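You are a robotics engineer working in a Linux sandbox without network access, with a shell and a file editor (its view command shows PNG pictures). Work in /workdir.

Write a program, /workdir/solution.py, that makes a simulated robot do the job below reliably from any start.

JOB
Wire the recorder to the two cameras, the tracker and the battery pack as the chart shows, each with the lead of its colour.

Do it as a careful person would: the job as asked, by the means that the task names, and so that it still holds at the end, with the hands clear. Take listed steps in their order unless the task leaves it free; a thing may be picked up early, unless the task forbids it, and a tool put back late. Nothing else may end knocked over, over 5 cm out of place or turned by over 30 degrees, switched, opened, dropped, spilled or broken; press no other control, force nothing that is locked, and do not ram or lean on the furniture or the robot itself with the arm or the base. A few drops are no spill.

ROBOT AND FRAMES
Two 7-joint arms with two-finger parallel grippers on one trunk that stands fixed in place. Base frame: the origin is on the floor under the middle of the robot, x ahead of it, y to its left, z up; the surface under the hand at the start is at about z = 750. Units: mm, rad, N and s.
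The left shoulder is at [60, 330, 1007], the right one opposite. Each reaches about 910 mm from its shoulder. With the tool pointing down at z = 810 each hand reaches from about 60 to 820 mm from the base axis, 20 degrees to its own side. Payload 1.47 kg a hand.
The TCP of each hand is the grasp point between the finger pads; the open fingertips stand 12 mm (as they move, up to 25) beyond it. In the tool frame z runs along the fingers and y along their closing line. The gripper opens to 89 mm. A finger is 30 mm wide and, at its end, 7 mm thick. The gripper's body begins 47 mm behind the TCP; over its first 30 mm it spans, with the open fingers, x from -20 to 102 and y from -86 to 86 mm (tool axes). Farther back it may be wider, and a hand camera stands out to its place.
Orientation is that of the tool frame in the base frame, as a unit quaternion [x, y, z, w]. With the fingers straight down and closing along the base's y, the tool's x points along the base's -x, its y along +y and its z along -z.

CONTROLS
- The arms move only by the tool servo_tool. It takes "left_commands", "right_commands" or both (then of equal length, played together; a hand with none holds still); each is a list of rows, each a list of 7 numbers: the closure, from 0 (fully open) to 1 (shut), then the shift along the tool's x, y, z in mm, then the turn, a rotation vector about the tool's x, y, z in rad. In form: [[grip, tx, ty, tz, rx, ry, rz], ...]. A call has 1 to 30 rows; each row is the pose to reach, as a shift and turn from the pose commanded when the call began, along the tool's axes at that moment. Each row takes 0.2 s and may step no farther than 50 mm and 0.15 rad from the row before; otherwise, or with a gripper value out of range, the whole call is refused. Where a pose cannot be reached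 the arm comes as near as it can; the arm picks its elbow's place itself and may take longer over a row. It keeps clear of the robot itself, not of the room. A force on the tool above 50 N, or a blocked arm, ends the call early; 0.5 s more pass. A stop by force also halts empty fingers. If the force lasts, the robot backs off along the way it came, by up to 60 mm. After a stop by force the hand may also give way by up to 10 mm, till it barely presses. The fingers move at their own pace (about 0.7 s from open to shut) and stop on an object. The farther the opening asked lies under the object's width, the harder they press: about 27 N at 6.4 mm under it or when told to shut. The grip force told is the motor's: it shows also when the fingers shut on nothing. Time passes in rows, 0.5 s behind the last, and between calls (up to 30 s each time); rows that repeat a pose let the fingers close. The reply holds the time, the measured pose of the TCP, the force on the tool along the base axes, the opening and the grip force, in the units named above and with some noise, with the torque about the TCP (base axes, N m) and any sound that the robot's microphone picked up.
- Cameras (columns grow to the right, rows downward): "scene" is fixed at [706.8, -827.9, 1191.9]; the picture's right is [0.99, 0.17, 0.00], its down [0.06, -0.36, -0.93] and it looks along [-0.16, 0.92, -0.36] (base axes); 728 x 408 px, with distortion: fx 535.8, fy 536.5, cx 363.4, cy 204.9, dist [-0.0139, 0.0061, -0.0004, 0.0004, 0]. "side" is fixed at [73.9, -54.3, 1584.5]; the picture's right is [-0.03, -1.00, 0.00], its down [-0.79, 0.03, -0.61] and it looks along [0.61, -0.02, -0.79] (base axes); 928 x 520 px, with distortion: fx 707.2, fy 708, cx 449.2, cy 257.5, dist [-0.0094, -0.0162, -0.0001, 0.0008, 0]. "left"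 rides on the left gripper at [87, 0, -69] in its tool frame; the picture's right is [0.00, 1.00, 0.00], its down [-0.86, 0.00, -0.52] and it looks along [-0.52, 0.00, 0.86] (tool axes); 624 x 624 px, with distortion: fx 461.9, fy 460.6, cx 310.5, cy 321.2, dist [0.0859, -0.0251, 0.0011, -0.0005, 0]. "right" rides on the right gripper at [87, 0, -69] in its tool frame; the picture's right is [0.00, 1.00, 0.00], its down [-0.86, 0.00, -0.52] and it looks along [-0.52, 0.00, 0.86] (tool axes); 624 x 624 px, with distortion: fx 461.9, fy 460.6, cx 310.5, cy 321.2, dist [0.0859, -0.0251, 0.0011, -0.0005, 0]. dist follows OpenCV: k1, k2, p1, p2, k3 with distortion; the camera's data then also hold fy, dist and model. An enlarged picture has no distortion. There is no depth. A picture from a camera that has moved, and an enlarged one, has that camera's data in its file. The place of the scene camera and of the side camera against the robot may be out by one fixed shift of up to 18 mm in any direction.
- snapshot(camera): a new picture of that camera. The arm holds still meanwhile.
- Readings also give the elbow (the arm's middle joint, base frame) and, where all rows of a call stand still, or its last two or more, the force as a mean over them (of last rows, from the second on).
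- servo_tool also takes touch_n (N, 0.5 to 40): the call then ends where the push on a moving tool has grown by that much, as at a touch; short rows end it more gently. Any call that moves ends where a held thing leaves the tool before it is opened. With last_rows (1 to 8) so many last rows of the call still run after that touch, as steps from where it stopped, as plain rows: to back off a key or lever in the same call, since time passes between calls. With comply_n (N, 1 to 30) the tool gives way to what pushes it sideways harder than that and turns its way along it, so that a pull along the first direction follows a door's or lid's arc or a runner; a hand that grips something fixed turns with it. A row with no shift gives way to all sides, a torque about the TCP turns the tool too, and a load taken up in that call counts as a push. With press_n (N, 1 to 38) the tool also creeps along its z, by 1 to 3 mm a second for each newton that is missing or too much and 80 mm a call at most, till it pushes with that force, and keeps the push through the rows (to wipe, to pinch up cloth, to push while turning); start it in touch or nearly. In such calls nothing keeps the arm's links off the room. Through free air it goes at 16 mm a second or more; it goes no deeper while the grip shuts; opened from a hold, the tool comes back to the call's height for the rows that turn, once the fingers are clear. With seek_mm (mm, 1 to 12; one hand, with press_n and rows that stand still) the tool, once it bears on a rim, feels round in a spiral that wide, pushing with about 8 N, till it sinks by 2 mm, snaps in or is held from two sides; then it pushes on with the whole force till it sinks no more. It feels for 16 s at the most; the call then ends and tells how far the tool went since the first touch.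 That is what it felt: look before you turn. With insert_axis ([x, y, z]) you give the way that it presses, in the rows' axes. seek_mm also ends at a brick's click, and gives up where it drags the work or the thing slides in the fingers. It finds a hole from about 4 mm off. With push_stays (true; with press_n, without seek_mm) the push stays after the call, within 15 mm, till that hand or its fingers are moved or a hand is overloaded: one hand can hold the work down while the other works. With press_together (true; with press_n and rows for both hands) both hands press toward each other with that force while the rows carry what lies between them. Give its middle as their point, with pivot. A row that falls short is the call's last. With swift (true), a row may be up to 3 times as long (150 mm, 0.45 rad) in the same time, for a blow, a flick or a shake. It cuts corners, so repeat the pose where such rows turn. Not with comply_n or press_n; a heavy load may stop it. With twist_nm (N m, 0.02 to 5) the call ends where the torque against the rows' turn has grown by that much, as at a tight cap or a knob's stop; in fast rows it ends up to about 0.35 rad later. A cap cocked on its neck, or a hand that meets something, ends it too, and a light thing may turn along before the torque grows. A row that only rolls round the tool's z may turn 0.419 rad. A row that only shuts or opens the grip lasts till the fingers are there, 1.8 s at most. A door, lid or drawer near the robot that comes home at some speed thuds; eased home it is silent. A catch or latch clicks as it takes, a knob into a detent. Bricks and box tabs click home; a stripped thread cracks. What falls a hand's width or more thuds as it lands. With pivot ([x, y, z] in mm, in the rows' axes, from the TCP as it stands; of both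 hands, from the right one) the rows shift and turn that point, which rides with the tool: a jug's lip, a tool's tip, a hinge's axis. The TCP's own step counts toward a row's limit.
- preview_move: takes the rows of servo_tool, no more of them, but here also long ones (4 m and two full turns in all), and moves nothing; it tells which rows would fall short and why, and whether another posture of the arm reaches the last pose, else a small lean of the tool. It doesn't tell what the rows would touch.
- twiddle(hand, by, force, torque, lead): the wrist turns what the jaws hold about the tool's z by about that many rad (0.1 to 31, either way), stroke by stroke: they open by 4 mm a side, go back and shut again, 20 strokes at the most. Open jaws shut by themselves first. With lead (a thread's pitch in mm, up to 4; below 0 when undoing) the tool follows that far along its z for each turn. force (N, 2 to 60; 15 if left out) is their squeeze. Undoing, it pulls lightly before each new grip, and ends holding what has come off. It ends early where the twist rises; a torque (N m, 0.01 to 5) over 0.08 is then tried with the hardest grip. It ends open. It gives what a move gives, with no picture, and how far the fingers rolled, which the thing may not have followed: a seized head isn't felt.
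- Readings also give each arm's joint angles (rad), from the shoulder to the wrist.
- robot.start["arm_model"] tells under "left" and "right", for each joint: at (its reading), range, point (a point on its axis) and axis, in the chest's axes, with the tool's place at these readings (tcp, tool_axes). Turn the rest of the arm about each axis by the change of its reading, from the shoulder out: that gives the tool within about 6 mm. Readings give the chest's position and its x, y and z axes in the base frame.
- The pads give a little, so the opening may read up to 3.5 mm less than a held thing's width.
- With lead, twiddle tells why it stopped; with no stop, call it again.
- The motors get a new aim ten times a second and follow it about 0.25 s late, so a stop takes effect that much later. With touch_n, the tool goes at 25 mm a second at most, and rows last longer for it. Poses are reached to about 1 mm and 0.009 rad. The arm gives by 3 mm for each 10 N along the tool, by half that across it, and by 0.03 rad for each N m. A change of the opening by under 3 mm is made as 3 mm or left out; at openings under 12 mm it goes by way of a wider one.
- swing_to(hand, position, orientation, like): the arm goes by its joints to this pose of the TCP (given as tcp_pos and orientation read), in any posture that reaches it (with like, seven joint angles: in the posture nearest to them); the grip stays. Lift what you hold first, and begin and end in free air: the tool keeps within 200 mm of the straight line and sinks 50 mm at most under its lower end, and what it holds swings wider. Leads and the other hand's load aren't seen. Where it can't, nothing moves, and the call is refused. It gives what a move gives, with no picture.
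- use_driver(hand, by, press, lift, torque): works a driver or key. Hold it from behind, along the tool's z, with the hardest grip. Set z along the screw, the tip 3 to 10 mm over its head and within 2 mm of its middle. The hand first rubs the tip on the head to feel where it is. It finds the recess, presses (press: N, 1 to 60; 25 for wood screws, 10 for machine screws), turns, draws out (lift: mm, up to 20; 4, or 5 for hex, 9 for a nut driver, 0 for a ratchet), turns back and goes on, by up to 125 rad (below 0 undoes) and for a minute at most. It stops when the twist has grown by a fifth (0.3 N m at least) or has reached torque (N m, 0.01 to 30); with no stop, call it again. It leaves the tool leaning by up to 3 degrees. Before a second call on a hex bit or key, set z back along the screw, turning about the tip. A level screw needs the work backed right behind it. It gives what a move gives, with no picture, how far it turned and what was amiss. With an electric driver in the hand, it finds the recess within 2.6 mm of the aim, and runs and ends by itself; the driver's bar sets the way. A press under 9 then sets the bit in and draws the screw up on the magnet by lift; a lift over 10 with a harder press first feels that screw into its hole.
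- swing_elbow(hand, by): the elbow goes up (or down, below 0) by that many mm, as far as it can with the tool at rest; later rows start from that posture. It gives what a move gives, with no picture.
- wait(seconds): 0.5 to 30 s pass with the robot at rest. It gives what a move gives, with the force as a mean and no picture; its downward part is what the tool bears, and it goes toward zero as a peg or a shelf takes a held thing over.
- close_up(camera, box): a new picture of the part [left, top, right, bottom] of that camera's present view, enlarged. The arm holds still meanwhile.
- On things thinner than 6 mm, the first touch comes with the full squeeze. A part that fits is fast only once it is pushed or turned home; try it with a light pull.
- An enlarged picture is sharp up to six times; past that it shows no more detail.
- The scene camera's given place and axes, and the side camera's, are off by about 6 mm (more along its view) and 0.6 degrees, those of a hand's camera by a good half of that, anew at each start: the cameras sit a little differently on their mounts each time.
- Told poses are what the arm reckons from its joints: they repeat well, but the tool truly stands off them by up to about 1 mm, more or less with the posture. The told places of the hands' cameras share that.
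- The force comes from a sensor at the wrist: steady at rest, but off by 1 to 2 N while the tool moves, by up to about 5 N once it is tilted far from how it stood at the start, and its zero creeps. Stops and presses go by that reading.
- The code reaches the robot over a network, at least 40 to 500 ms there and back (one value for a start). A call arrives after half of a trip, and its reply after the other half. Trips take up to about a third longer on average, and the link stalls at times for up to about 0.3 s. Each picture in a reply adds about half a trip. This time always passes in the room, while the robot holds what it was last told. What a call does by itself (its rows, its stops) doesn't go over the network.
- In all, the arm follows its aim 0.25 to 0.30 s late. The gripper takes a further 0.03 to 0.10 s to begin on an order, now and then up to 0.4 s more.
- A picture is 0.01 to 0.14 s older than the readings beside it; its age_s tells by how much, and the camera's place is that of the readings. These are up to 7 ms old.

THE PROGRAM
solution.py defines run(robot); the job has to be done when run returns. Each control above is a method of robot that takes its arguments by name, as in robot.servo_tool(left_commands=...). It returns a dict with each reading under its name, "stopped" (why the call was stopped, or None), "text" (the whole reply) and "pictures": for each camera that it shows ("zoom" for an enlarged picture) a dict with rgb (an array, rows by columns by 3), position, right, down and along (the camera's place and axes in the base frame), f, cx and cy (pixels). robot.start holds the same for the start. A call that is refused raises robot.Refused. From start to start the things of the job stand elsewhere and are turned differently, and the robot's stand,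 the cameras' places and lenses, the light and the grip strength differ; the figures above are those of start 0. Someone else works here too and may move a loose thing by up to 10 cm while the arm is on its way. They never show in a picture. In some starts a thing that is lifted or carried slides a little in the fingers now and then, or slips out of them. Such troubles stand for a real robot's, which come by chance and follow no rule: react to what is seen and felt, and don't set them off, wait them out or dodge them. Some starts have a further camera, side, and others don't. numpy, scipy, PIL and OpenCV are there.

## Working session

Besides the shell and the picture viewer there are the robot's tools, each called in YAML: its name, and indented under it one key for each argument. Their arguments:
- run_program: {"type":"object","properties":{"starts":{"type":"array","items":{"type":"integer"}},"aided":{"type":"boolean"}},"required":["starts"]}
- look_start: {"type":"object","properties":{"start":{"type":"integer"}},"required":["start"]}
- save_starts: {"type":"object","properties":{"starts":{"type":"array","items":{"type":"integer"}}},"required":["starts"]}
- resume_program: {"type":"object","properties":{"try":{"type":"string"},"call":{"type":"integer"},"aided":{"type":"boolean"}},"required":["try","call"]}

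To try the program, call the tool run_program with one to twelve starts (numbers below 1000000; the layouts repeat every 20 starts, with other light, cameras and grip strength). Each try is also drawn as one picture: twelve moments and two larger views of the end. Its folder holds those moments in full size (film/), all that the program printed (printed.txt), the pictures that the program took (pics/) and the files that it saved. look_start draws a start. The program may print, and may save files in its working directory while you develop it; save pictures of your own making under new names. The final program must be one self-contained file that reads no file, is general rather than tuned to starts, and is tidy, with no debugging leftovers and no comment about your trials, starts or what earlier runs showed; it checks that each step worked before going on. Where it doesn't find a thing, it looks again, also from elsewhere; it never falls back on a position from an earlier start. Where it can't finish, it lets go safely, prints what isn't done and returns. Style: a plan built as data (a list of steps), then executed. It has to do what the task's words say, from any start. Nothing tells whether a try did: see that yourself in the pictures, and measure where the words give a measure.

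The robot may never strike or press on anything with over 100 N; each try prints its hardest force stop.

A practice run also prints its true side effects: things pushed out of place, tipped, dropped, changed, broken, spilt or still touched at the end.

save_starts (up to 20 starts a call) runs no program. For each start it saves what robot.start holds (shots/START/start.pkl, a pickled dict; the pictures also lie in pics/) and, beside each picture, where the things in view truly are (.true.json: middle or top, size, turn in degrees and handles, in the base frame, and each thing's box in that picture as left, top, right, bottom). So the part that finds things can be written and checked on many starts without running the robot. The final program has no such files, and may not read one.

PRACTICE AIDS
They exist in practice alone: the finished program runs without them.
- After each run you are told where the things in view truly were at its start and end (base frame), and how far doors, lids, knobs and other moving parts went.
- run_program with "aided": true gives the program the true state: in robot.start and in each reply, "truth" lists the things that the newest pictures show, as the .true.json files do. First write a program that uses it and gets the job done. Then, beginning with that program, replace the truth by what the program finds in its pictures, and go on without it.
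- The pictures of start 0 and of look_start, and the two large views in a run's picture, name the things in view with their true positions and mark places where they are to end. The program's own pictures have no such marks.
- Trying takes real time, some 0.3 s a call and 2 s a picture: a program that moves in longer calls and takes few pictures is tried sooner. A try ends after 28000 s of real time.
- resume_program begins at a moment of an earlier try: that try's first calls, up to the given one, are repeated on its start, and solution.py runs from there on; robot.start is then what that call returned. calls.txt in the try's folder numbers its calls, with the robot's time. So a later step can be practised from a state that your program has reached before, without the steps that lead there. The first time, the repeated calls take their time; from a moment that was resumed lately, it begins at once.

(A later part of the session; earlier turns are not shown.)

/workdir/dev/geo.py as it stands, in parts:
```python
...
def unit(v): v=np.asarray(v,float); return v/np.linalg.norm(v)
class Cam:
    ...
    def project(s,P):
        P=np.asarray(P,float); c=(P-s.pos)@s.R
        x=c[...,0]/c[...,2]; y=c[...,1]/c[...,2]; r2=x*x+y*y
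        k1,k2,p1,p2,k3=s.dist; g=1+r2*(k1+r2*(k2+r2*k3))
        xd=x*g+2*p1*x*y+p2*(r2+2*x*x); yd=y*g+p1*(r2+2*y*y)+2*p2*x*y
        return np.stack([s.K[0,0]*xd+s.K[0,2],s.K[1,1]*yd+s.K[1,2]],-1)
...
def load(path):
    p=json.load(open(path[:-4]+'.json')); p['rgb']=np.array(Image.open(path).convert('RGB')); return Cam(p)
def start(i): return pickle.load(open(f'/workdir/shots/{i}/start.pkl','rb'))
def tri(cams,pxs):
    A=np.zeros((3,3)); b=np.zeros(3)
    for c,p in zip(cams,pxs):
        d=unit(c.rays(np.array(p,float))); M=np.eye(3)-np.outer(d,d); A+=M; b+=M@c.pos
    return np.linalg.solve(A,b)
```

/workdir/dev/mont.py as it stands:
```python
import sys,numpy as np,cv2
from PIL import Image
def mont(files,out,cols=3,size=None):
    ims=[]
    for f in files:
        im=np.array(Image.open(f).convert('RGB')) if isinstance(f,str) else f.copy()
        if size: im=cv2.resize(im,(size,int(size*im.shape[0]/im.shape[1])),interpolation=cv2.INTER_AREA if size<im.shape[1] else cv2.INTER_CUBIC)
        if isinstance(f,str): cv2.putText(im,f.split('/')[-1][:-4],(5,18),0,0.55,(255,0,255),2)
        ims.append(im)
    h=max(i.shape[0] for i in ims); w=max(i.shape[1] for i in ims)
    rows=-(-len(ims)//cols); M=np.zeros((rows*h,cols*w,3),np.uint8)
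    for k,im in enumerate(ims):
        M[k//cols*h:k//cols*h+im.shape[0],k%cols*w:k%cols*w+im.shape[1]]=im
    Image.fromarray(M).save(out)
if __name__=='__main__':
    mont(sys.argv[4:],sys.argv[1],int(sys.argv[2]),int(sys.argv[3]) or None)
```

View /workdir/v/a.png

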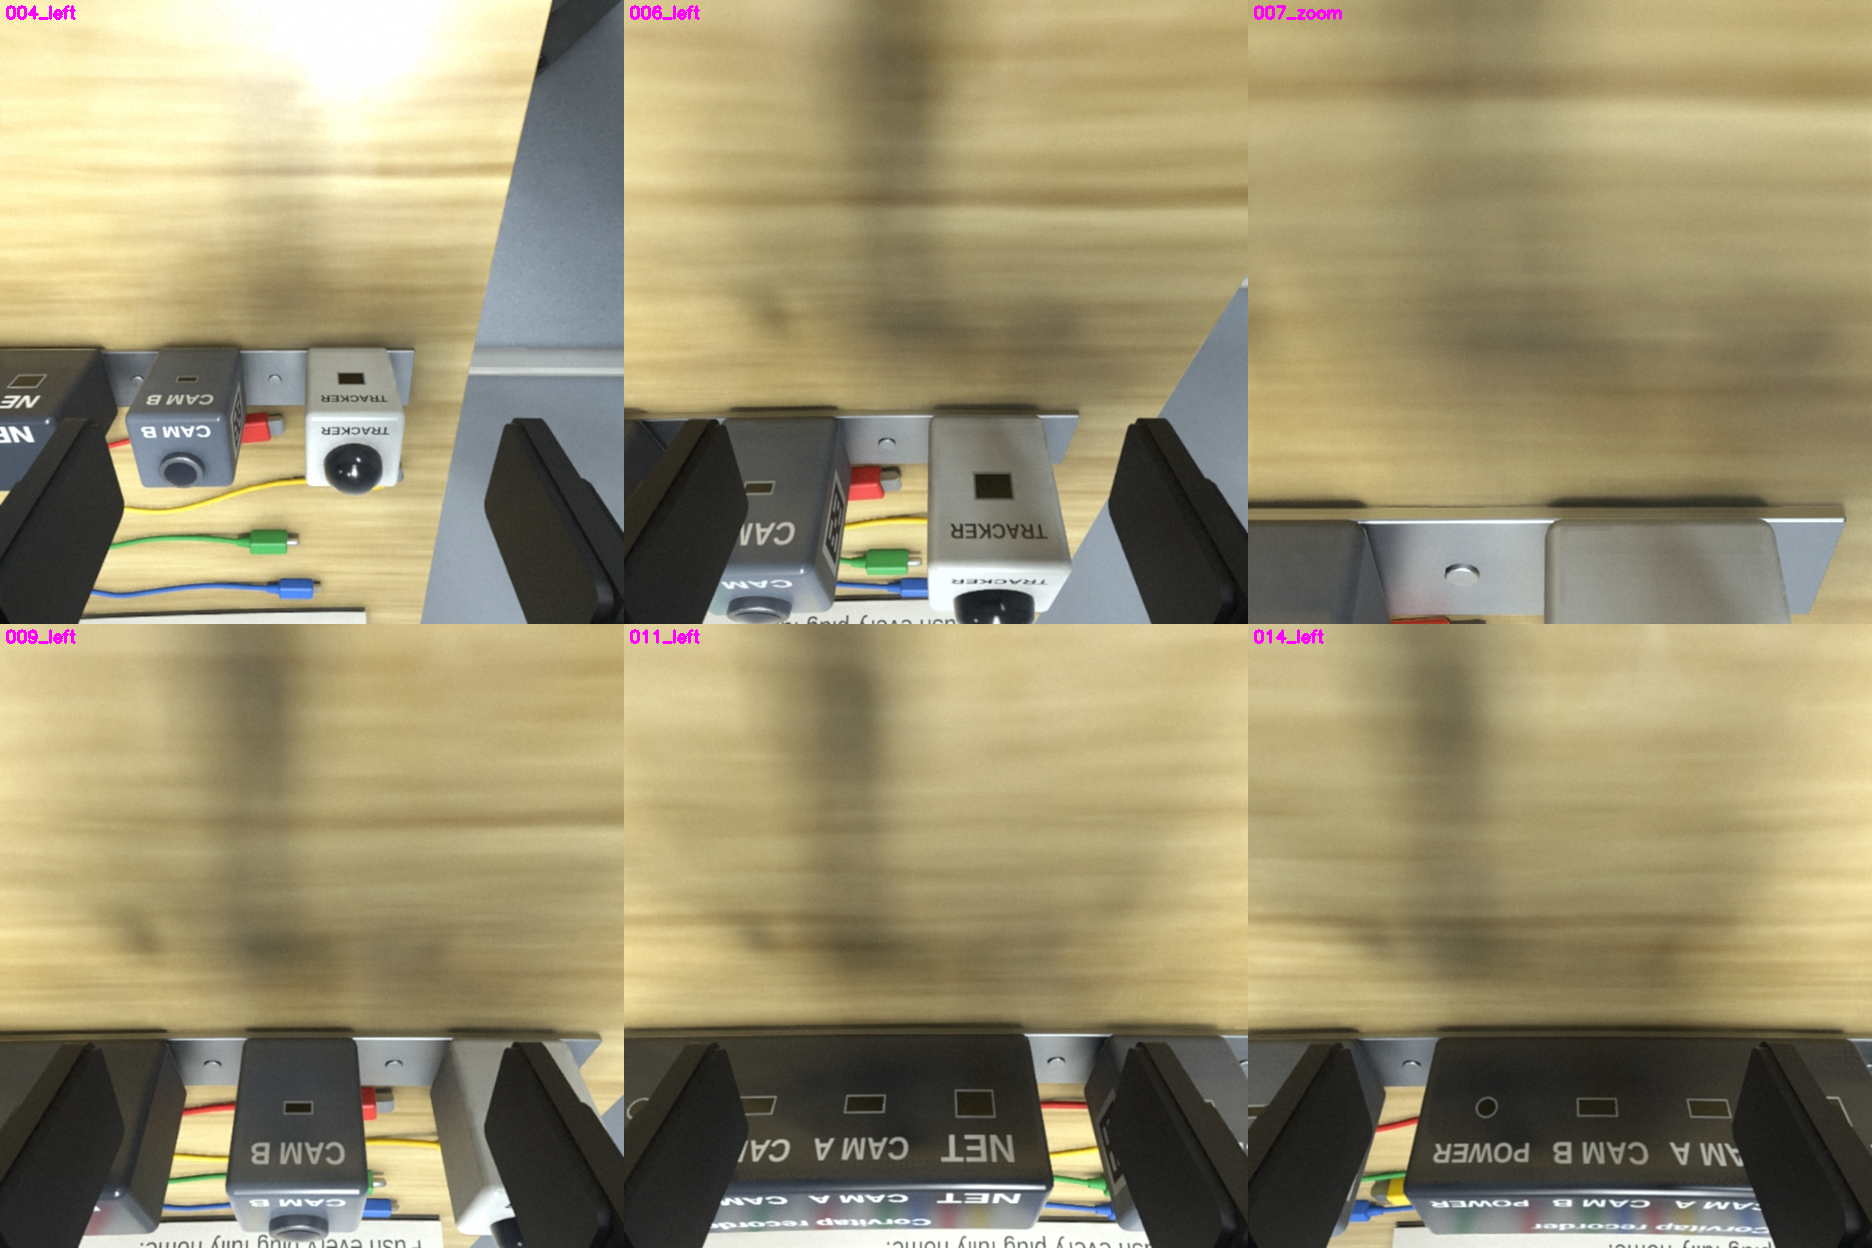

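View /workdir/v/b.png

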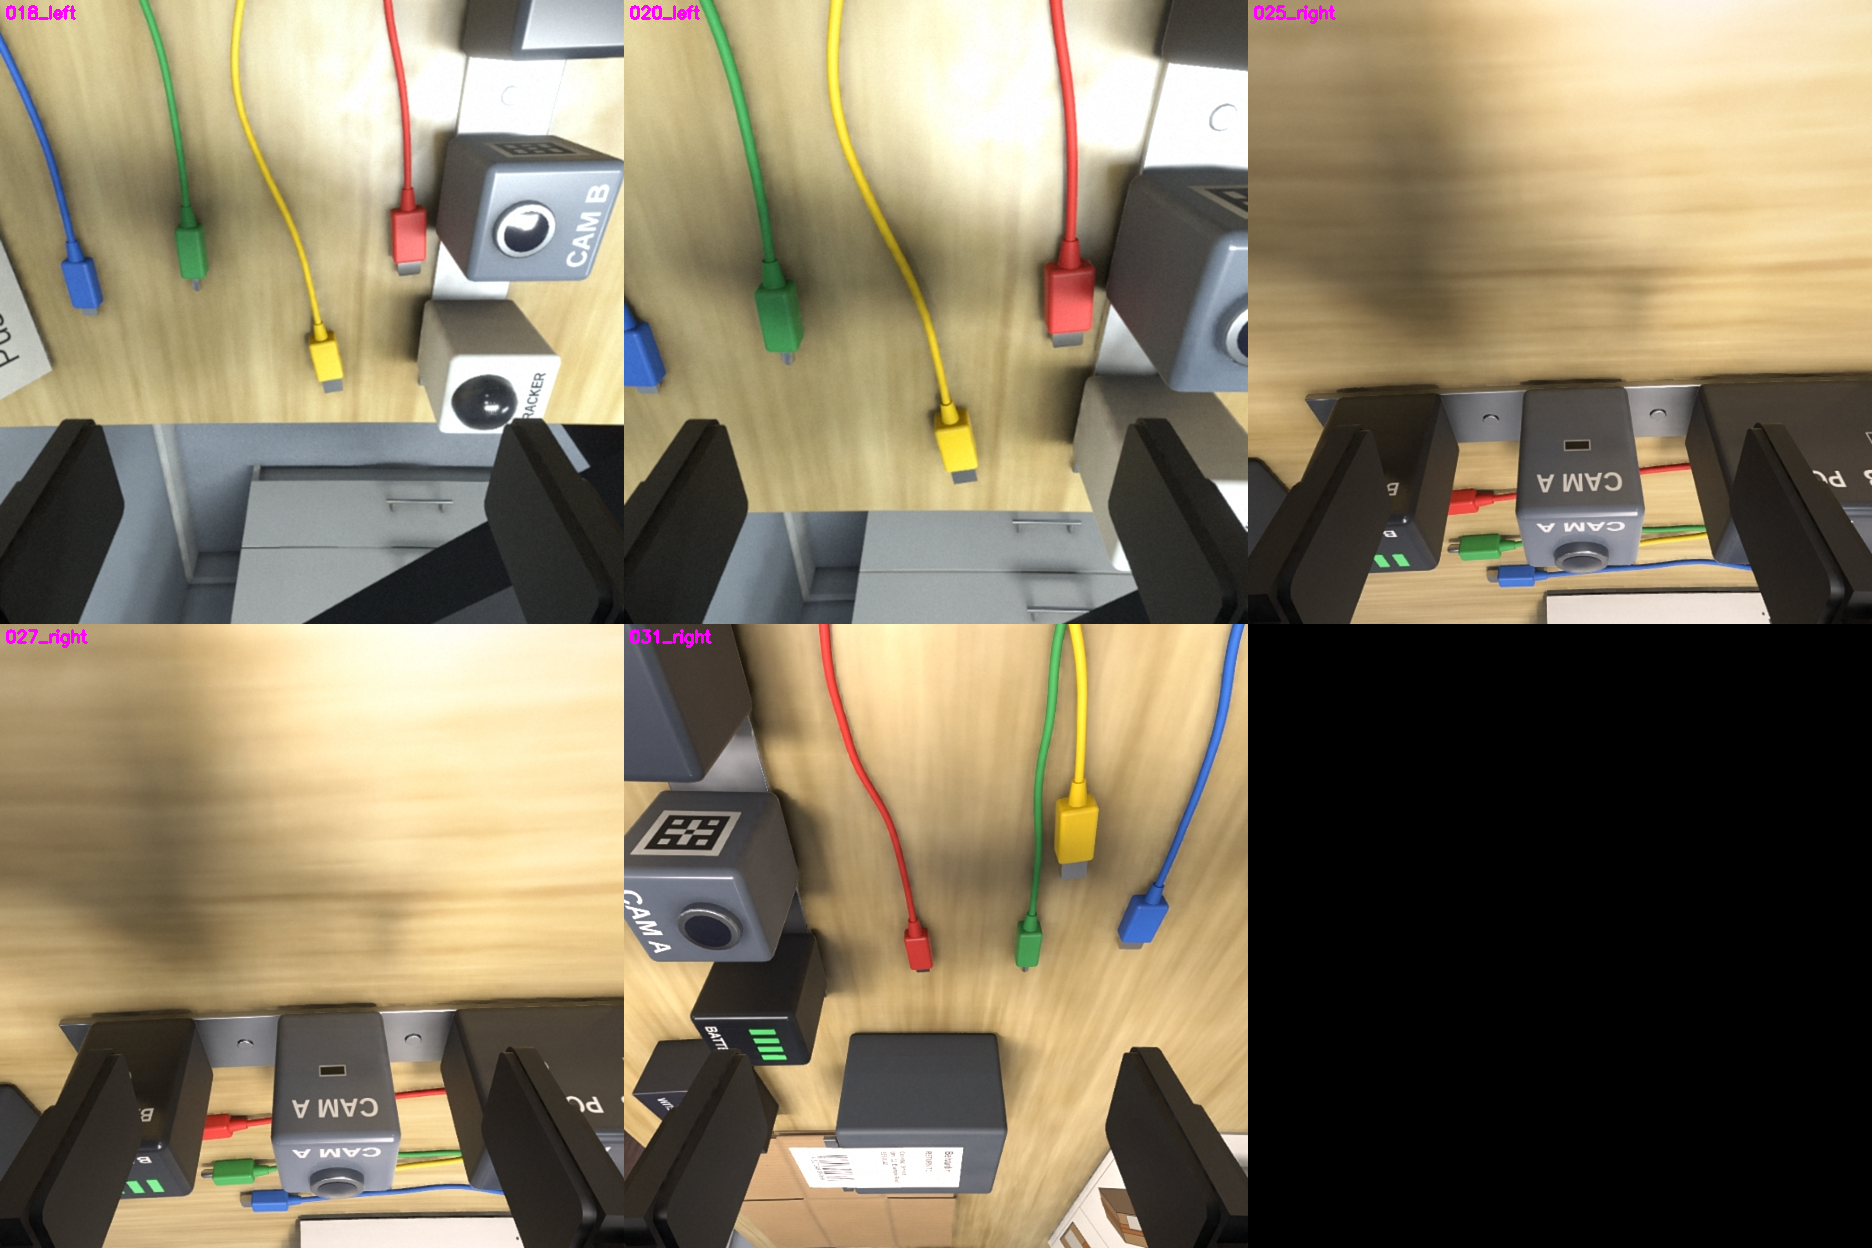

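```bash
cd /workdir/dev; cat > m1.py <<'EOF'
from geo import *
from mont import mont
d='../runs/002_start0/pics/'
C={n:load(d+n+'.png') for n in ['004_left','006_left','009_left','011_left','014_left','018_left','020_left','025_right','027_right','031_right']}
tr=tri([C['004_left'],C['006_left']],[(351,378.5),(994-624,486)])
cb=tri([C['004_left'],C['006_left'],C['009_left']],[(187,379.5),(758-624,488),(298,1108-624)])
net=tri([C['004_left'],C['011_left']],[(27,381),(975-624,1104-624)])
pw=tri([C['011_left'],C['014_left']],[(637-624,1107-624),(1487-1248,1107-624)])
a=tri([C['011_left'],C['014_left']],[(865-624,1104-624),(1709-1248,1108-624)])
print(tr,cb,net,a,pw)
u=unit((pw-tr)*[1,1,0]); print(u, np.degrees(np.arctan2(u[1],u[0])))
v=np.array([-u[1],u[0],0]); z=np.array([0,0,1.])
o=tr*[1,1,0]+[0,0,750]
for p in (tr,cb,net,a,pw): print(((p-o)@u).round(1),((p-o)@v).round(1),p[2]-750)
U,Z=np.meshgrid(np.arange(-60,520,1/3),np.arange(80,-5,-1/3))
ims=[]
for n in ['004_left','006_left','009_left','011_left','014_left','025_right','027_right']:
    c=C[n]; px=c.project(o+U[...,None]*u+Z[...,None]*z).astype(np.float32)
    im=cv2.remap(c.rgb,px[...,0],px[...,1],cv2.INTER_CUBIC)
    for k in range(-50,520,50): cv2.putText(im,str(k),(int((k+60)*3),250),0,.4,(255,0,0),1); cv2.line(im,(int((k+60)*3),240),(int((k+60)*3),255),(255,0,0))
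    ims.append(im)
mont(ims,'../v/a.png',1)
EOF
python3 m1.py
```

```text
[400.54800443  24.29706676 787.12830078] [460.91065819 -36.07076142 787.22818781] [517.63038462 -92.11604574 787.15064715] [ 545.51039214 -121.43549933  787.53485821] [ 601.19352076 -179.02946502  787.98098293]
[ 0.7023985  -0.71178392  0.        ] -45.38024565270819
0.0 0.0 37.12830077685112
85.4 0.6 37.22818781092326
165.1 1.6 37.15064714589539
205.6 0.8 37.53485820723131
285.7 -0.0 37.98098292782652
```

View /workdir/v/a.png

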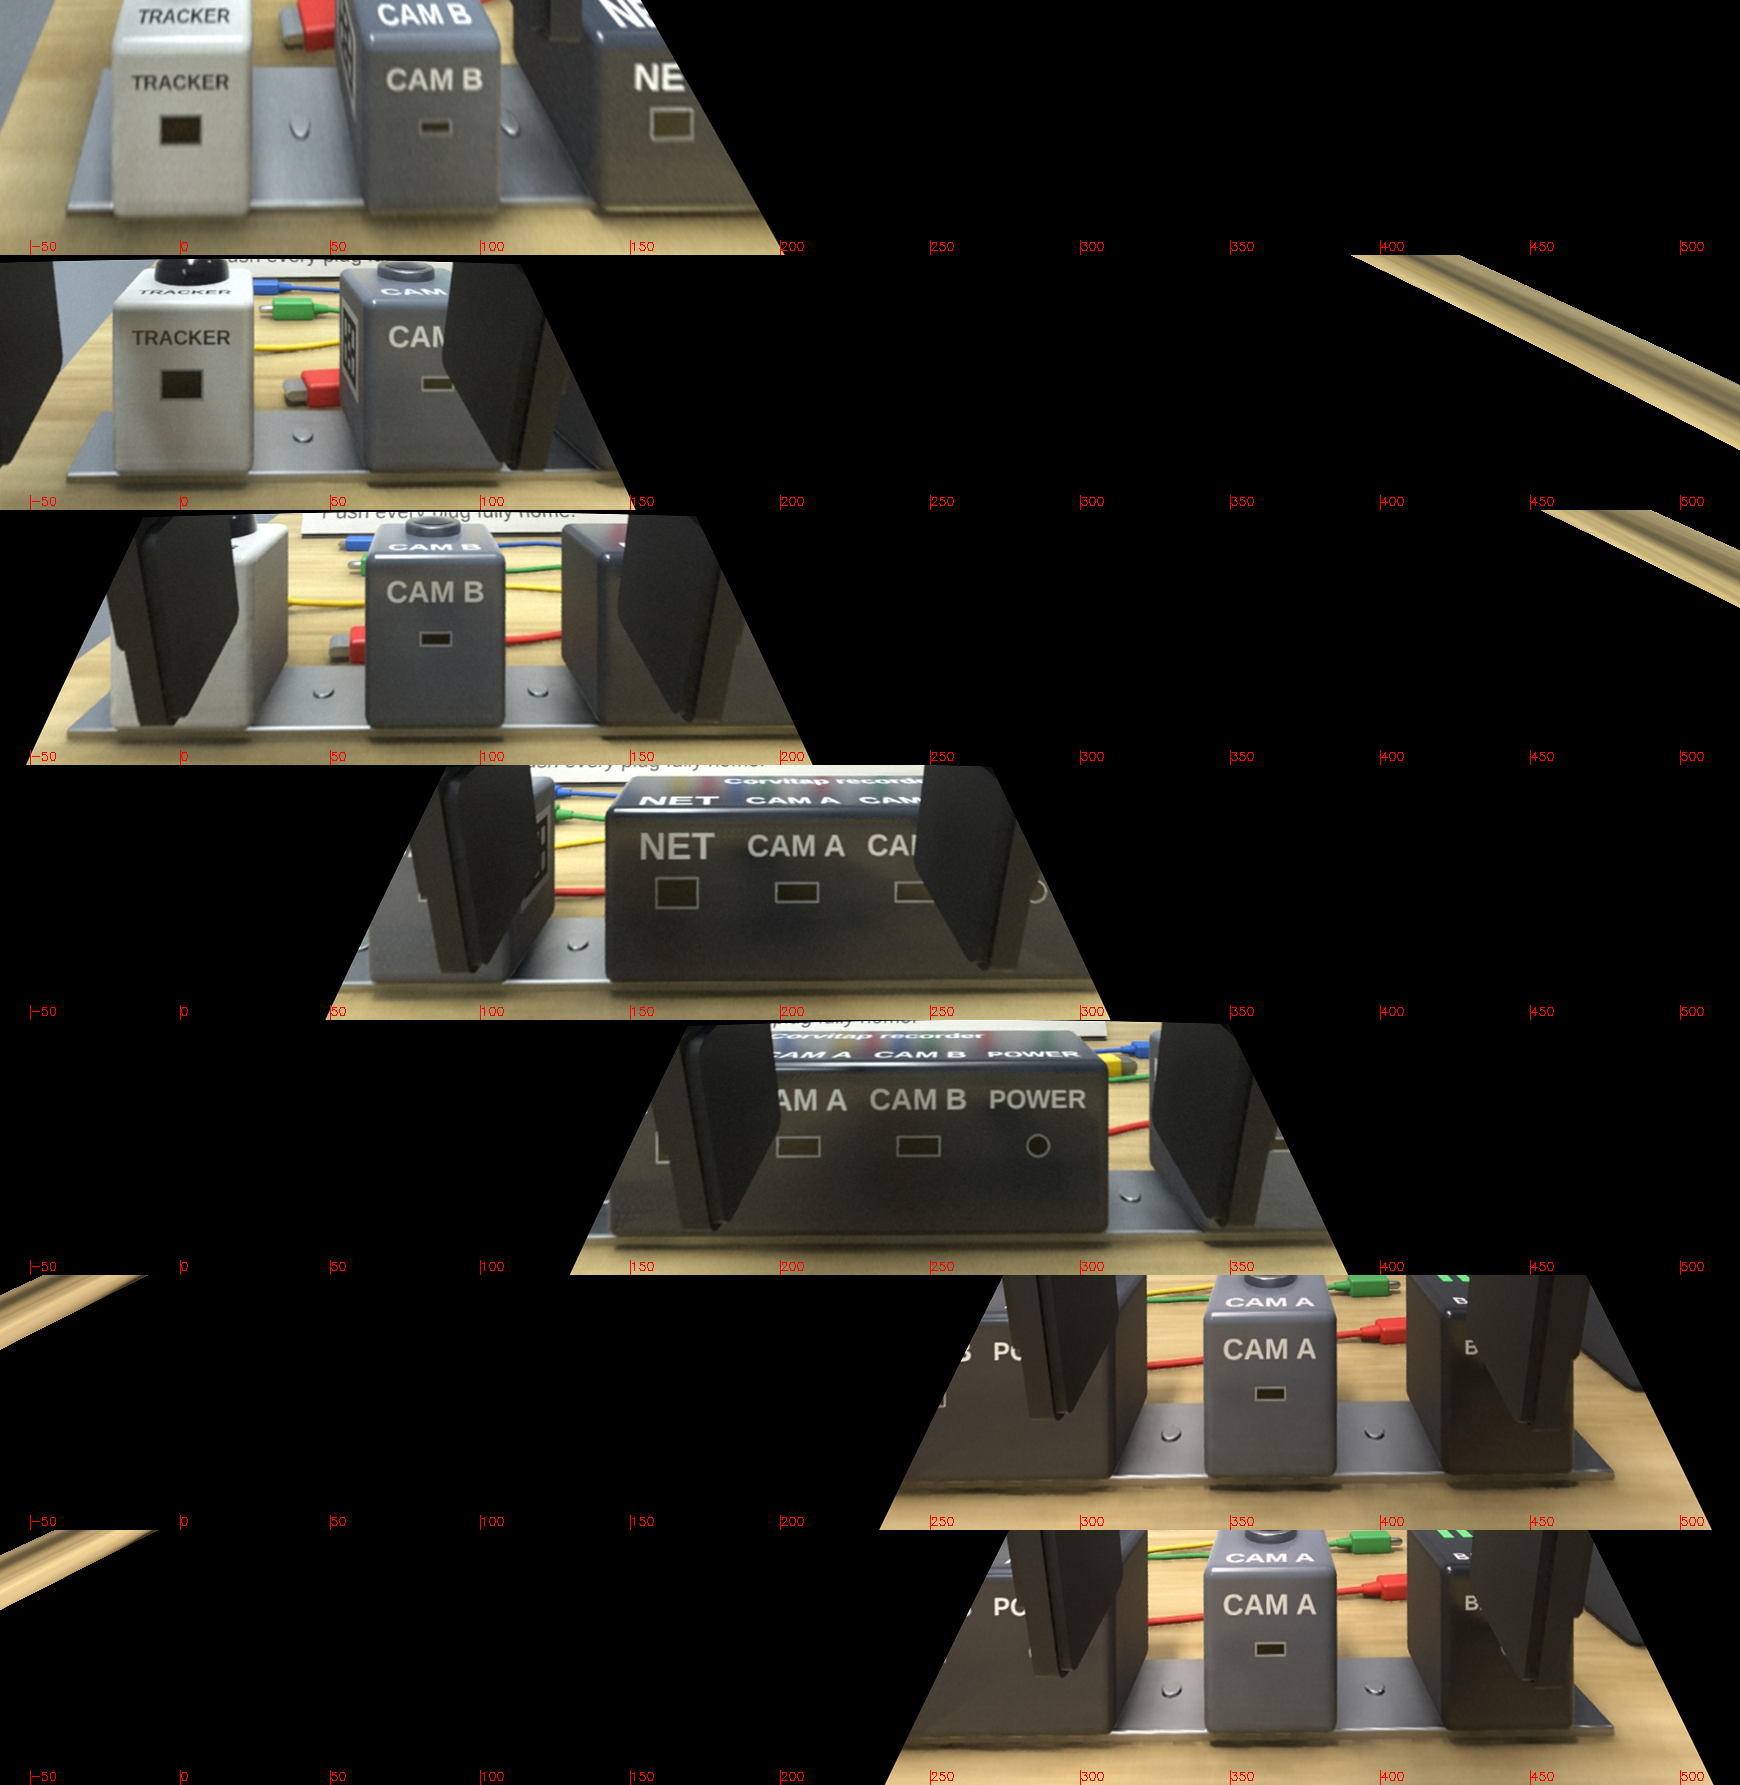

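```bash
cd /workdir/dev; cat > m2.py <<'EOF'
from geo import *
from mont import mont
o=np.array([400.5,24.3,0]); u=np.array([.7071,-.7071,0]); v=np.array([.7071,.7071,0]); z=np.array([0,0,1.])
U,V=np.meshgrid(np.arange(-100,560,1.1),np.arange(200,-60,-1.1))
ims=[]
for i in range(20):
    s=start(i); acc=np.zeros(U.shape+(3,)); 
    for n in ['left','right']:
        c=Cam(s['pictures'][n]); px=c.project(o+U[...,None]*u+V[...,None]*v+812*z).astype(np.float32)
        im=cv2.remap(c.rgb,px[...,0],px[...,1],cv2.INTER_CUBIC)
        m=im.sum(2)>0
        acc[m]=im[m]
    im=acc.astype(np.uint8); cv2.putText(im,str(i),(5,25),0,.8,(255,0,0),2)
    cv2.line(im,(0,182),(600,182),(255,0,255)); cv2.line(im,(91,0),(91,260),(255,0,255))
    ims.append(im)
mont(ims,'../v/a.png',3)
EOF
python3 m2.py
```

```text
(no output)
```

View /workdir/v/a.png

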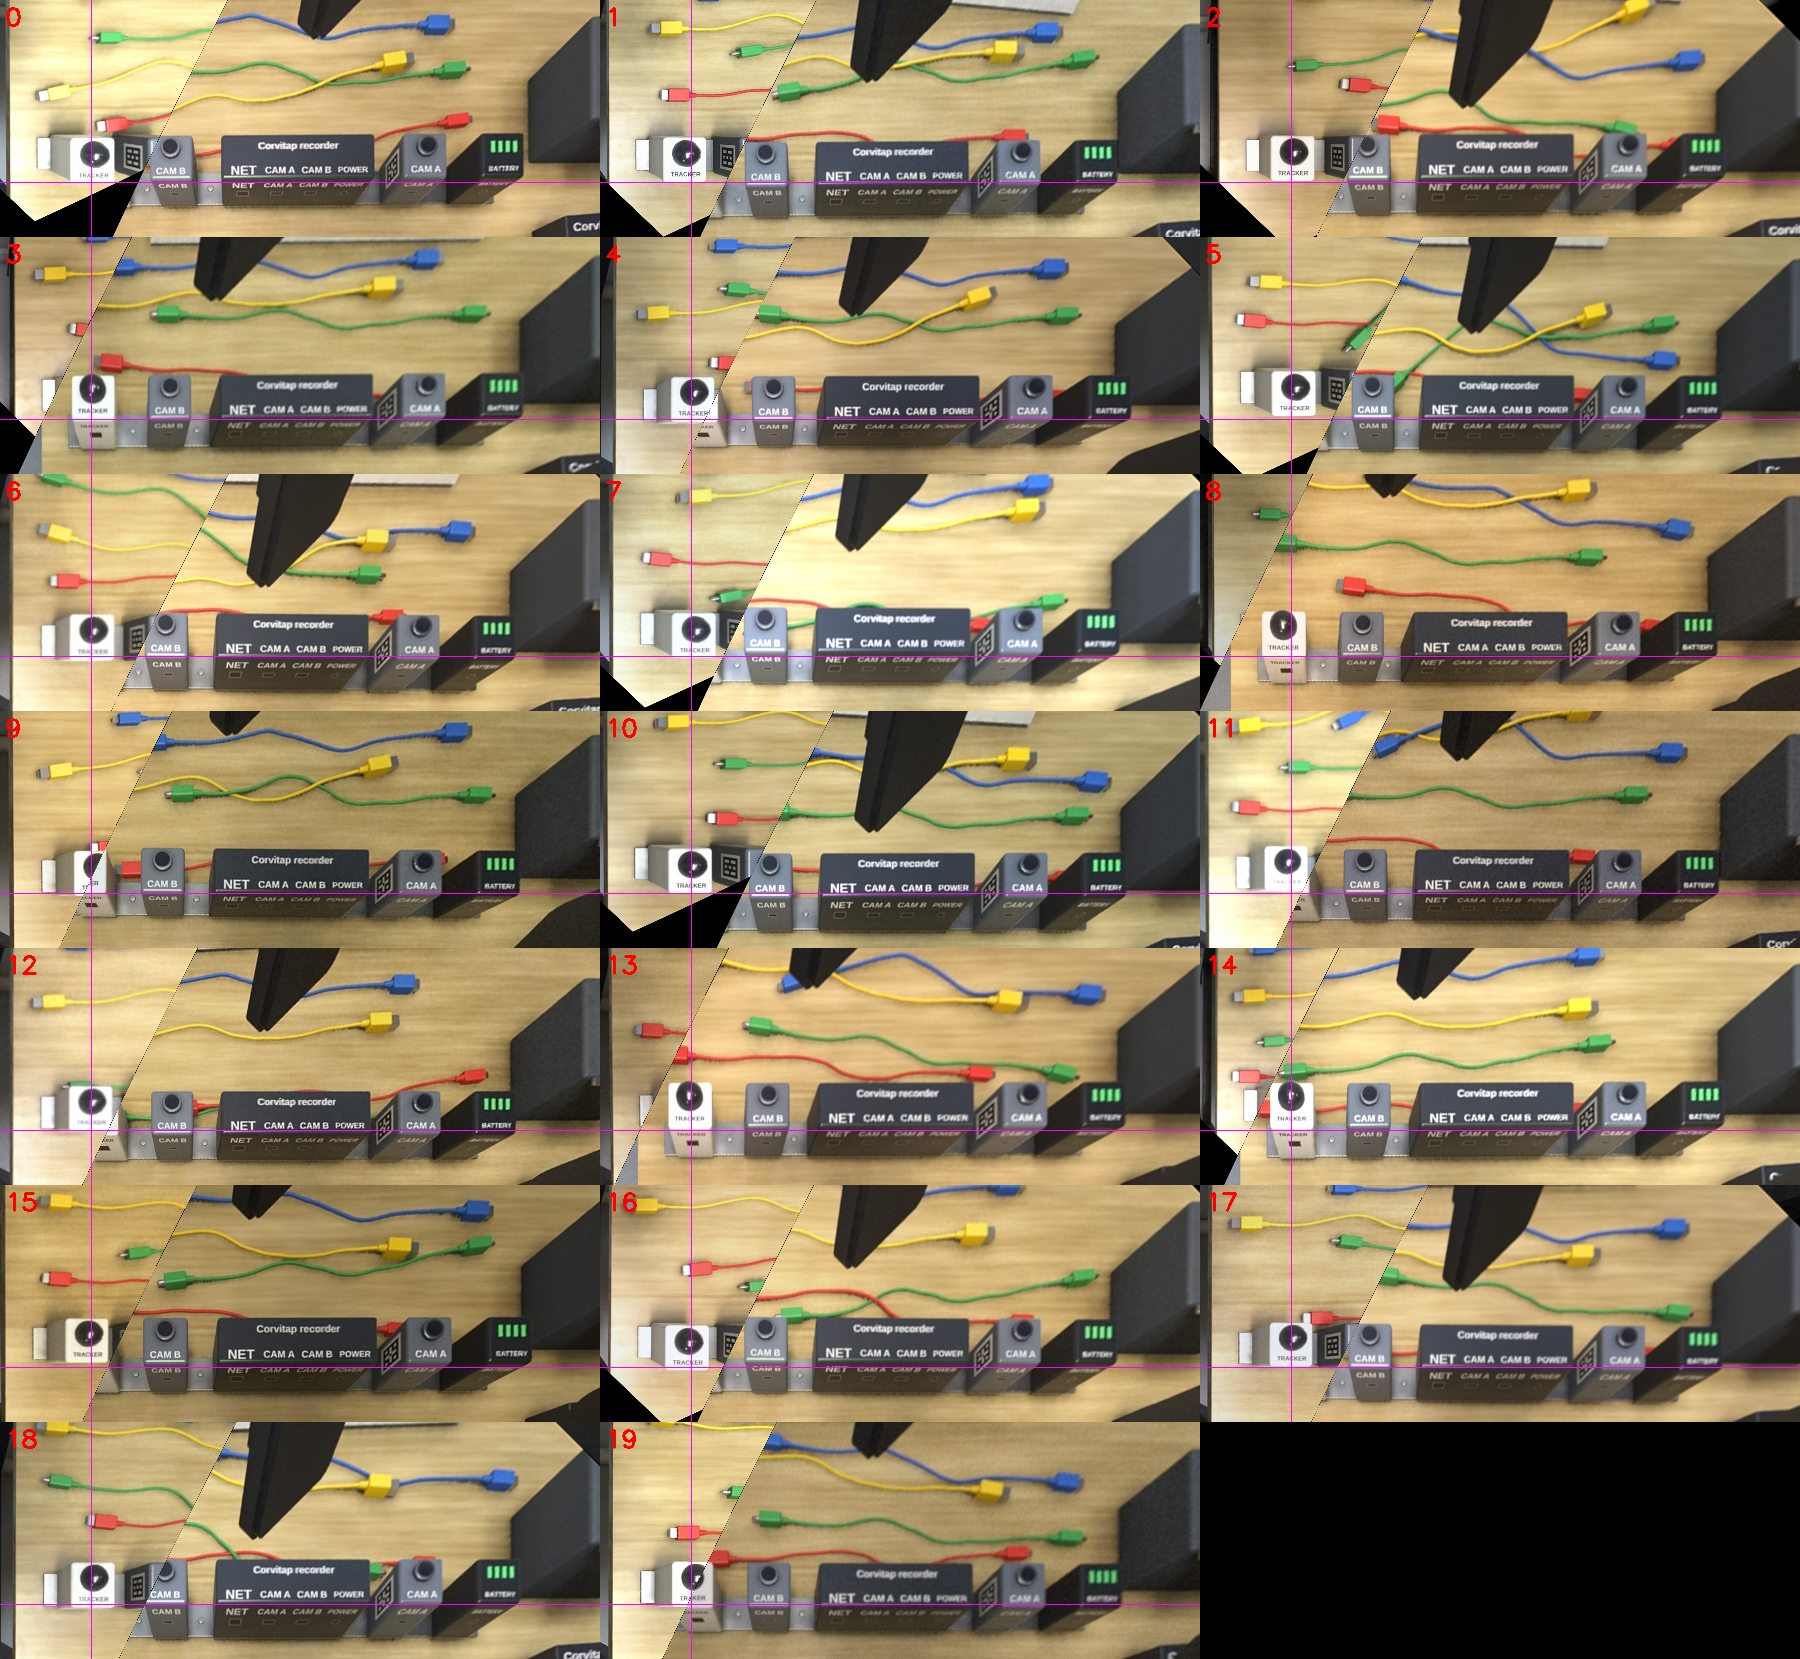

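```bash
cd /workdir/dev; cat > kin.py <<'EOF'
import numpy as np
from scipy.spatial.transform import Rotation as Rot
def frame(heading, pitch=0.0, roll=0.0):
    return Rot.from_euler('ZYX', [heading, -pitch, roll], degrees=True).as_matrix() @ np.diag([-1., 1, -1])
class Kin:
    def __init__(s,m,chest):
        s.at=np.array(m['at']); s.lim=np.array(m['range']); s.pt=np.array(m['point'])+chest; s.ax=np.array(m['axis']); s.ax/=np.linalg.norm(s.ax,axis=1)[:,None]
        s.tcp=np.array(m['tcp'])+chest; s.R0=np.array(m['tool_axes']).T
    def fk(s,q):
        R=np.eye(3); t=np.zeros(3); P=[];A=[]
        Rs=Rot.from_rotvec(s.ax*(q-s.at)[:,None]).as_matrix()
        for i in range(7):
            P.append(R@s.pt[i]+t); A.append(R@s.ax[i])
            t=t+R@(s.pt[i]-Rs[i]@s.pt[i]); R=R@Rs[i]
        return R@s.tcp+t,R@s.R0,np.array(P),np.array(A)
    def ik(s,p,R,q,it=60):
        q=np.array(q,float)
        for _ in range(it):
            p1,R1,P,A=s.fk(q)
            e=np.r_[(p-p1)/300,Rot.from_matrix(R@R1.T).as_rotvec()]
            if np.abs(e).max()<1e-4: return q
            J=np.r_[np.cross(A,p1-P).T/300,A.T]
            d=J.T@np.linalg.solve(J@J.T+1e-3*np.eye(6),e)
            q=np.clip(q+d*min(1,.3/np.abs(d).max()),s.lim[:,0],s.lim[:,1])
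        return None
EOF
python3 -c "
import json,glob,numpy as np
o=np.array([401,25,0]); u=np.array([.7071,-.7071,0]); v=np.array([.7071,.7071,0])
for i in range(20):
    th={}
    for f in glob.glob(f'../shots/{i}/pics/*.true.json'):
        for t in json.load(open(f))['things']:
            th[(t['name'],tuple(t['centre']))]=t
    print('%2d'%i, ' | '.join(f\"{k[0][0]} {(k[1]-o)@u:4.0f},{(k[1]-o)@v:4.0f} {(t['yaw']+90+45+90)%180-90:3.0f}\" for k,t in sorted(th.items()) if 'plug' in k[0]))
"
```

```text
 0 b   35, 238  -1 | b  415, 230  -1 | g   54, 175  -1 | g  434, 171   3 | r   62,  62   7 | r  438, 107   7 | y  -17, 103  12 | y  359, 181   9
 1 b   59, 235   0 | b  439, 235   0 | g  109, 160   9 | g  484, 199   7 | r   15, 103   0 | r  395, 100   0 | y    2, 190   1 | y  385, 209  -2
 2 b  121, 245 -14 | b  492, 195   4 | g   35, 140   3 | g  408, 104 -16 | r  106, 115  -5 | r  481,  88   0 | y   47, 235  -3 | y  423, 260  19
 3 b   32, 230   1 | b  412, 235   1 | g   88, 168  -1 | g  470, 165  -1 | r   16, 108  -7 | r  393,  61  -7 | y  -27, 180   3 | y  358, 198   3
 4 b   66, 228   0 | b  445, 231   0 | g   78, 172  -5 | g  461, 168   1 | r   69,  77  -2 | r  448,  64  -2 | y  -25, 140   4 | y  349, 190  18
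 5 b  103, 229 -17 | b  458, 117  -5 | g  107,  85  45 | g  456, 163   5 | r  -23, 110  -6 | r  355,  72  -6 | y   -6, 158  -3 | y  367, 175  17
 6 b   83, 250 -19 | b  460, 209  -4 | g  -25, 228 -16 | g  342, 150  -2 | r   -8,  98   0 | r  372,  96   0 | y  -22, 158 -16 | y  351, 193  -3
 7 b   51, 236   3 | b  430, 256   3 | g   74,  66  11 | g  448, 103   5 | r  -16, 115  -6 | r  360,  74  -5 | y   32, 194   4 | y  415, 221   4
 8 b  115, 262 -10 | b  489, 192 -10 | g   -4, 175  -3 | g  378, 157  -3 | r   82, 120  -8 | r  459,  70  -8 | y  -22, 261 -10 | y  363, 240   5
 9 b   72, 223   2 | b  452, 238   2 | g  105, 156   1 | g  481, 157  -1 | r   43,  59   2 | r  423,  75   2 | y  -21, 156   8 | y  354, 192  13
10 b  119, 235  -6 | b  495, 192  -6 | g   88, 155  -1 | g  470, 147  -1 | r   78,  83  -2 | r  458,  68  -2 | y   12, 209   1 | y  395, 220  -2
11 b  107, 223  24 | b  466, 214  -2 | g   38, 160   0 | g  420, 160   0 | r  -24, 107  -4 | r  355,  82  -4 | y  -27, 212   6 | y  353, 267   4
12 b    6, 240  -1 | b  386, 233  -1 | g    7,  57   0 | g  389,  57   0 | r  101,  67   7 | r  479, 110   7 | y  -29, 163   3 | y  356, 180   3
13 b  124, 221  17 | b  492, 202  -6 | g   81, 163  -9 | g  458, 102 -15 | r  -23, 128  -4 | r  356, 104  -5 | y   11, 248  -8 | y  392, 192  -7
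14 b  -14, 229   4 | b  365, 255   4 | g   -3, 107   5 | g  378, 141   5 | r  -35,  62   0 | r  346,  59   0 | y  -32, 166   3 | y  353, 185   3
15 b   92, 249  -3 | b  471, 228  -3 | g   93, 139   7 | g  472, 182   7 | r   -7, 106  -4 | r  372,  78  -4 | y   -9, 204  -4 | y  373, 178  -4
16 b   14, 264   1 | b  394, 269   1 | g  113,  98   4 | g  489, 148   8 | r   39, 119   6 | r  412,  93  -2 | y  -34, 199   1 | y  351, 204   1
17 b   96, 233  -1 | b  477, 229  -1 | g  102, 163  -7 | g  481, 116  -7 | r   66,  63   0 | r  445,  63   0 | y  -30, 185   1 | y  356, 190   1
18 b  138, 245  -6 | b  515, 206  -6 | g  -21, 159  -9 | g  342,  86  -7 | r   37, 109  -6 | r  413,  98  -3 | y  -28, 228  -5 | y  356, 197  -5
19 b   86, 243  -8 | b  462, 192  -8 | g   83, 143  -4 | g  464, 119  -4 | r   17,  92   1 | r  397, 100   1 | y  -16, 237  -9 | y  364, 177  -9
```

```bash
cd /workdir; cat > dev/lib0.py <<'EOF'
import numpy as np, time, pickle
from scipy.spatial.transform import Rotation as Rot
np.set_printoptions(precision=2, suppress=True, linewidth=200)
def frame(heading, pitch=0.0, roll=0.0):
    return Rot.from_euler('ZYX', [heading, -pitch, roll], degrees=True).as_matrix() @ np.diag([-1., 1, -1])
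def angles(R):
    a = Rot.from_matrix(R @ np.diag([-1., 1, -1])).as_euler('ZYX', degrees=True); a[1] *= -1; return a
U = np.array([.7071,-.7071,0]); V = np.array([.7071,.7071,0]); Z=np.array([0,0,1.]); O=np.array([401,25,750.])
def P(u,v,z): return O+u*U+v*V+z*Z
def uvz(p): return np.array([(p-O)@U,(p-O)@V,(p-O)@Z])
class H:
    def __init__(s, robot):
        s.r = robot; s.last = robot.start; s.grip = {h: 0. if robot.start[h+'_gripper_width']>80 else 1. for h in ('left','right')}; s.cmd={}
        for h in s.grip: s.sync(h)
    def pose(s, h): return np.array(s.last[h+'_tcp_pos']), Rot.from_quat(s.last[h+'_orientation']).as_matrix()
    def sync(s,h):
        p,R=s.pose(h); a=angles(R)
        if h in s.cmd: a[0]+=360*round((s.cmd[h][1][0]-a[0])/360)
        s.cmd[h]=(p,a)
    def show(s,h,tag=''):
        p,R=s.pose(h); l=s.last; f=np.array(l[h+'_contact_force'])
        print(f"{l['time_s']:.1f} {tag} {h[0]} uvz",uvz(p),'err',uvz(p)-uvz(s.cmd[h][0]),'ang',angles(R),'F',np.array([f@U,f@V,f[2]]),'w',l[h+'_gripper_width'],l[h+'_finger_force'],'q',np.array(l[h+'_joint angles']), l['stopped'])
        for line in l['text'].split('\n'):
            if not any(line.startswith(k) for k in ('time_s','left_','right_','chest','left joints','right joints','truth')): print('    ',line)
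    def move(s, goals, step=45, turn=8, hold=0, tag='', **kw):
        n=1
        for h,(p,a) in goals.items():
            p0,a0=s.cmd[h]; da=np.array(a)-a0
            n=max(n,int(np.ceil(max(np.linalg.norm(p-p0)/step,np.abs(da).sum()/turn))))
        st={h:s.cmd[h] for h in goals}; done=0
        while done<n:
            m=min(n-done,30-hold); cmds={}; ends={}
            for h,(p,a) in goals.items():
                p0,a0=st[h]; pc,ac=s.cmd[h]; Rc=frame(*ac); rows=[]
                for k in range(done+1,done+m+1):
                    pk=p0+(p-p0)*k/n; ak=a0+(np.array(a)-a0)*k/n
                    w=Rot.from_matrix(Rc.T@frame(*ak)).as_rotvec()
                    if rows and np.linalg.norm(w)>2.5 and np.dot(w,rows[-1][4:])<0: w=w*(1-2*np.pi/np.linalg.norm(w))
                    rows.append([float(x) for x in (s.grip[h],*(Rc.T@(pk-pc)),*w)])
                cmds[h+'_commands']=rows+[rows[-1]]*hold; ends[h]=(pk,ak)
            s.last=s.r.servo_tool(**cmds,**kw); done+=m
            s.cmd.update(ends)
            for h in goals: s.show(h,tag)
            if s.last['stopped'] or 'out of reach' in s.last['text'] or 'press_n' in kw:
                for h in goals: s.sync(h)
                return False
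        return True
    def go(s,h,p,a=None,**kw): return s.move({h:(np.array(p,float),s.cmd[h][1] if a is None else np.array(a,float))},**kw)
    def by(s,h,d,**kw): return s.go(h,s.cmd[h][0]+d,**kw)
    def jaws(s,h,mm):
        s.grip[h]=float(np.clip(1-mm/89,0,1))
        s.last=s.r.servo_tool(**{h+'_commands':[[s.grip[h],0,0,0,0,0,0]]}); s.show(h,f'jaws {mm}')
    def snap(s,c): return s.r.snapshot(camera=c)
    def wait(s,t,h): s.last=s.r.wait(seconds=t); s.show(h,'wait')
EOF
cat dev/lib0.py > solution.py; cat >> solution.py <<'EOF'
def run(robot):
    h = H(robot)
    h.go('right',[600,-430,1000],[-260,0,0])
    h.wait(0.5,'right'); h.wait(1,'right')
    for w in (89,40,24,14,0):
        h.jaws('right',w)
        robot.close_up(camera='scene',box=[190,60,410,280])
        h.snap('right')
    for d in (0.3,0.3,0.3,0.3,-0.3,-0.3,-0.3,-0.3):
        h.by('right',d*(U+Z))
    for d in (1,1,-1,-1):
        h.by('right',d*(U+Z),hold=2)
    h.wait(1,'right')
    h.go('right',P(365,-60,150),[-135,0,0])
    h.go('right',P(365,-35,80),[-135,0,0])
    h.go('right',P(445,-35,80),[-135,0,0])
    h.go('right',P(400,-60,110),[-135,0,0])
    h.jaws('right',89)
    h.go('right',P(400,-60,110),[-315,0,0])
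    h.snap('right')
    h.go('right',P(400,-60,150),[-225,0,0])
    h.go('right',P(330,110,120),[-225,0,0])
    h.snap('right')
    h.go('right',P(330,110,120),[-225,-20,0])
    h.snap('right')
    h.go('right',P(450,110,120),[-225,-20,0])
    h.snap('right')
    h.go('right',P(400,-60,200),[-225,0,0])
    h.jaws('left',0)
    h.go('left',P(150,-100,100),[45,0,0])
    h.go('left',P(150,-100,35),[45,0,0])
    h.go('left',P(150,-100,15),[45,0,0],touch_n=3,step=1)
    h.wait(1,'left')
    h.by('left',10*Z)
    h.jaws('left',24)
    h.go('left',P(150,-100,15),[45,0,0],touch_n=3,step=1)
    h.wait(1,'left')
    h.by('left',50*Z)
EOF
```

```text
(no output)
```

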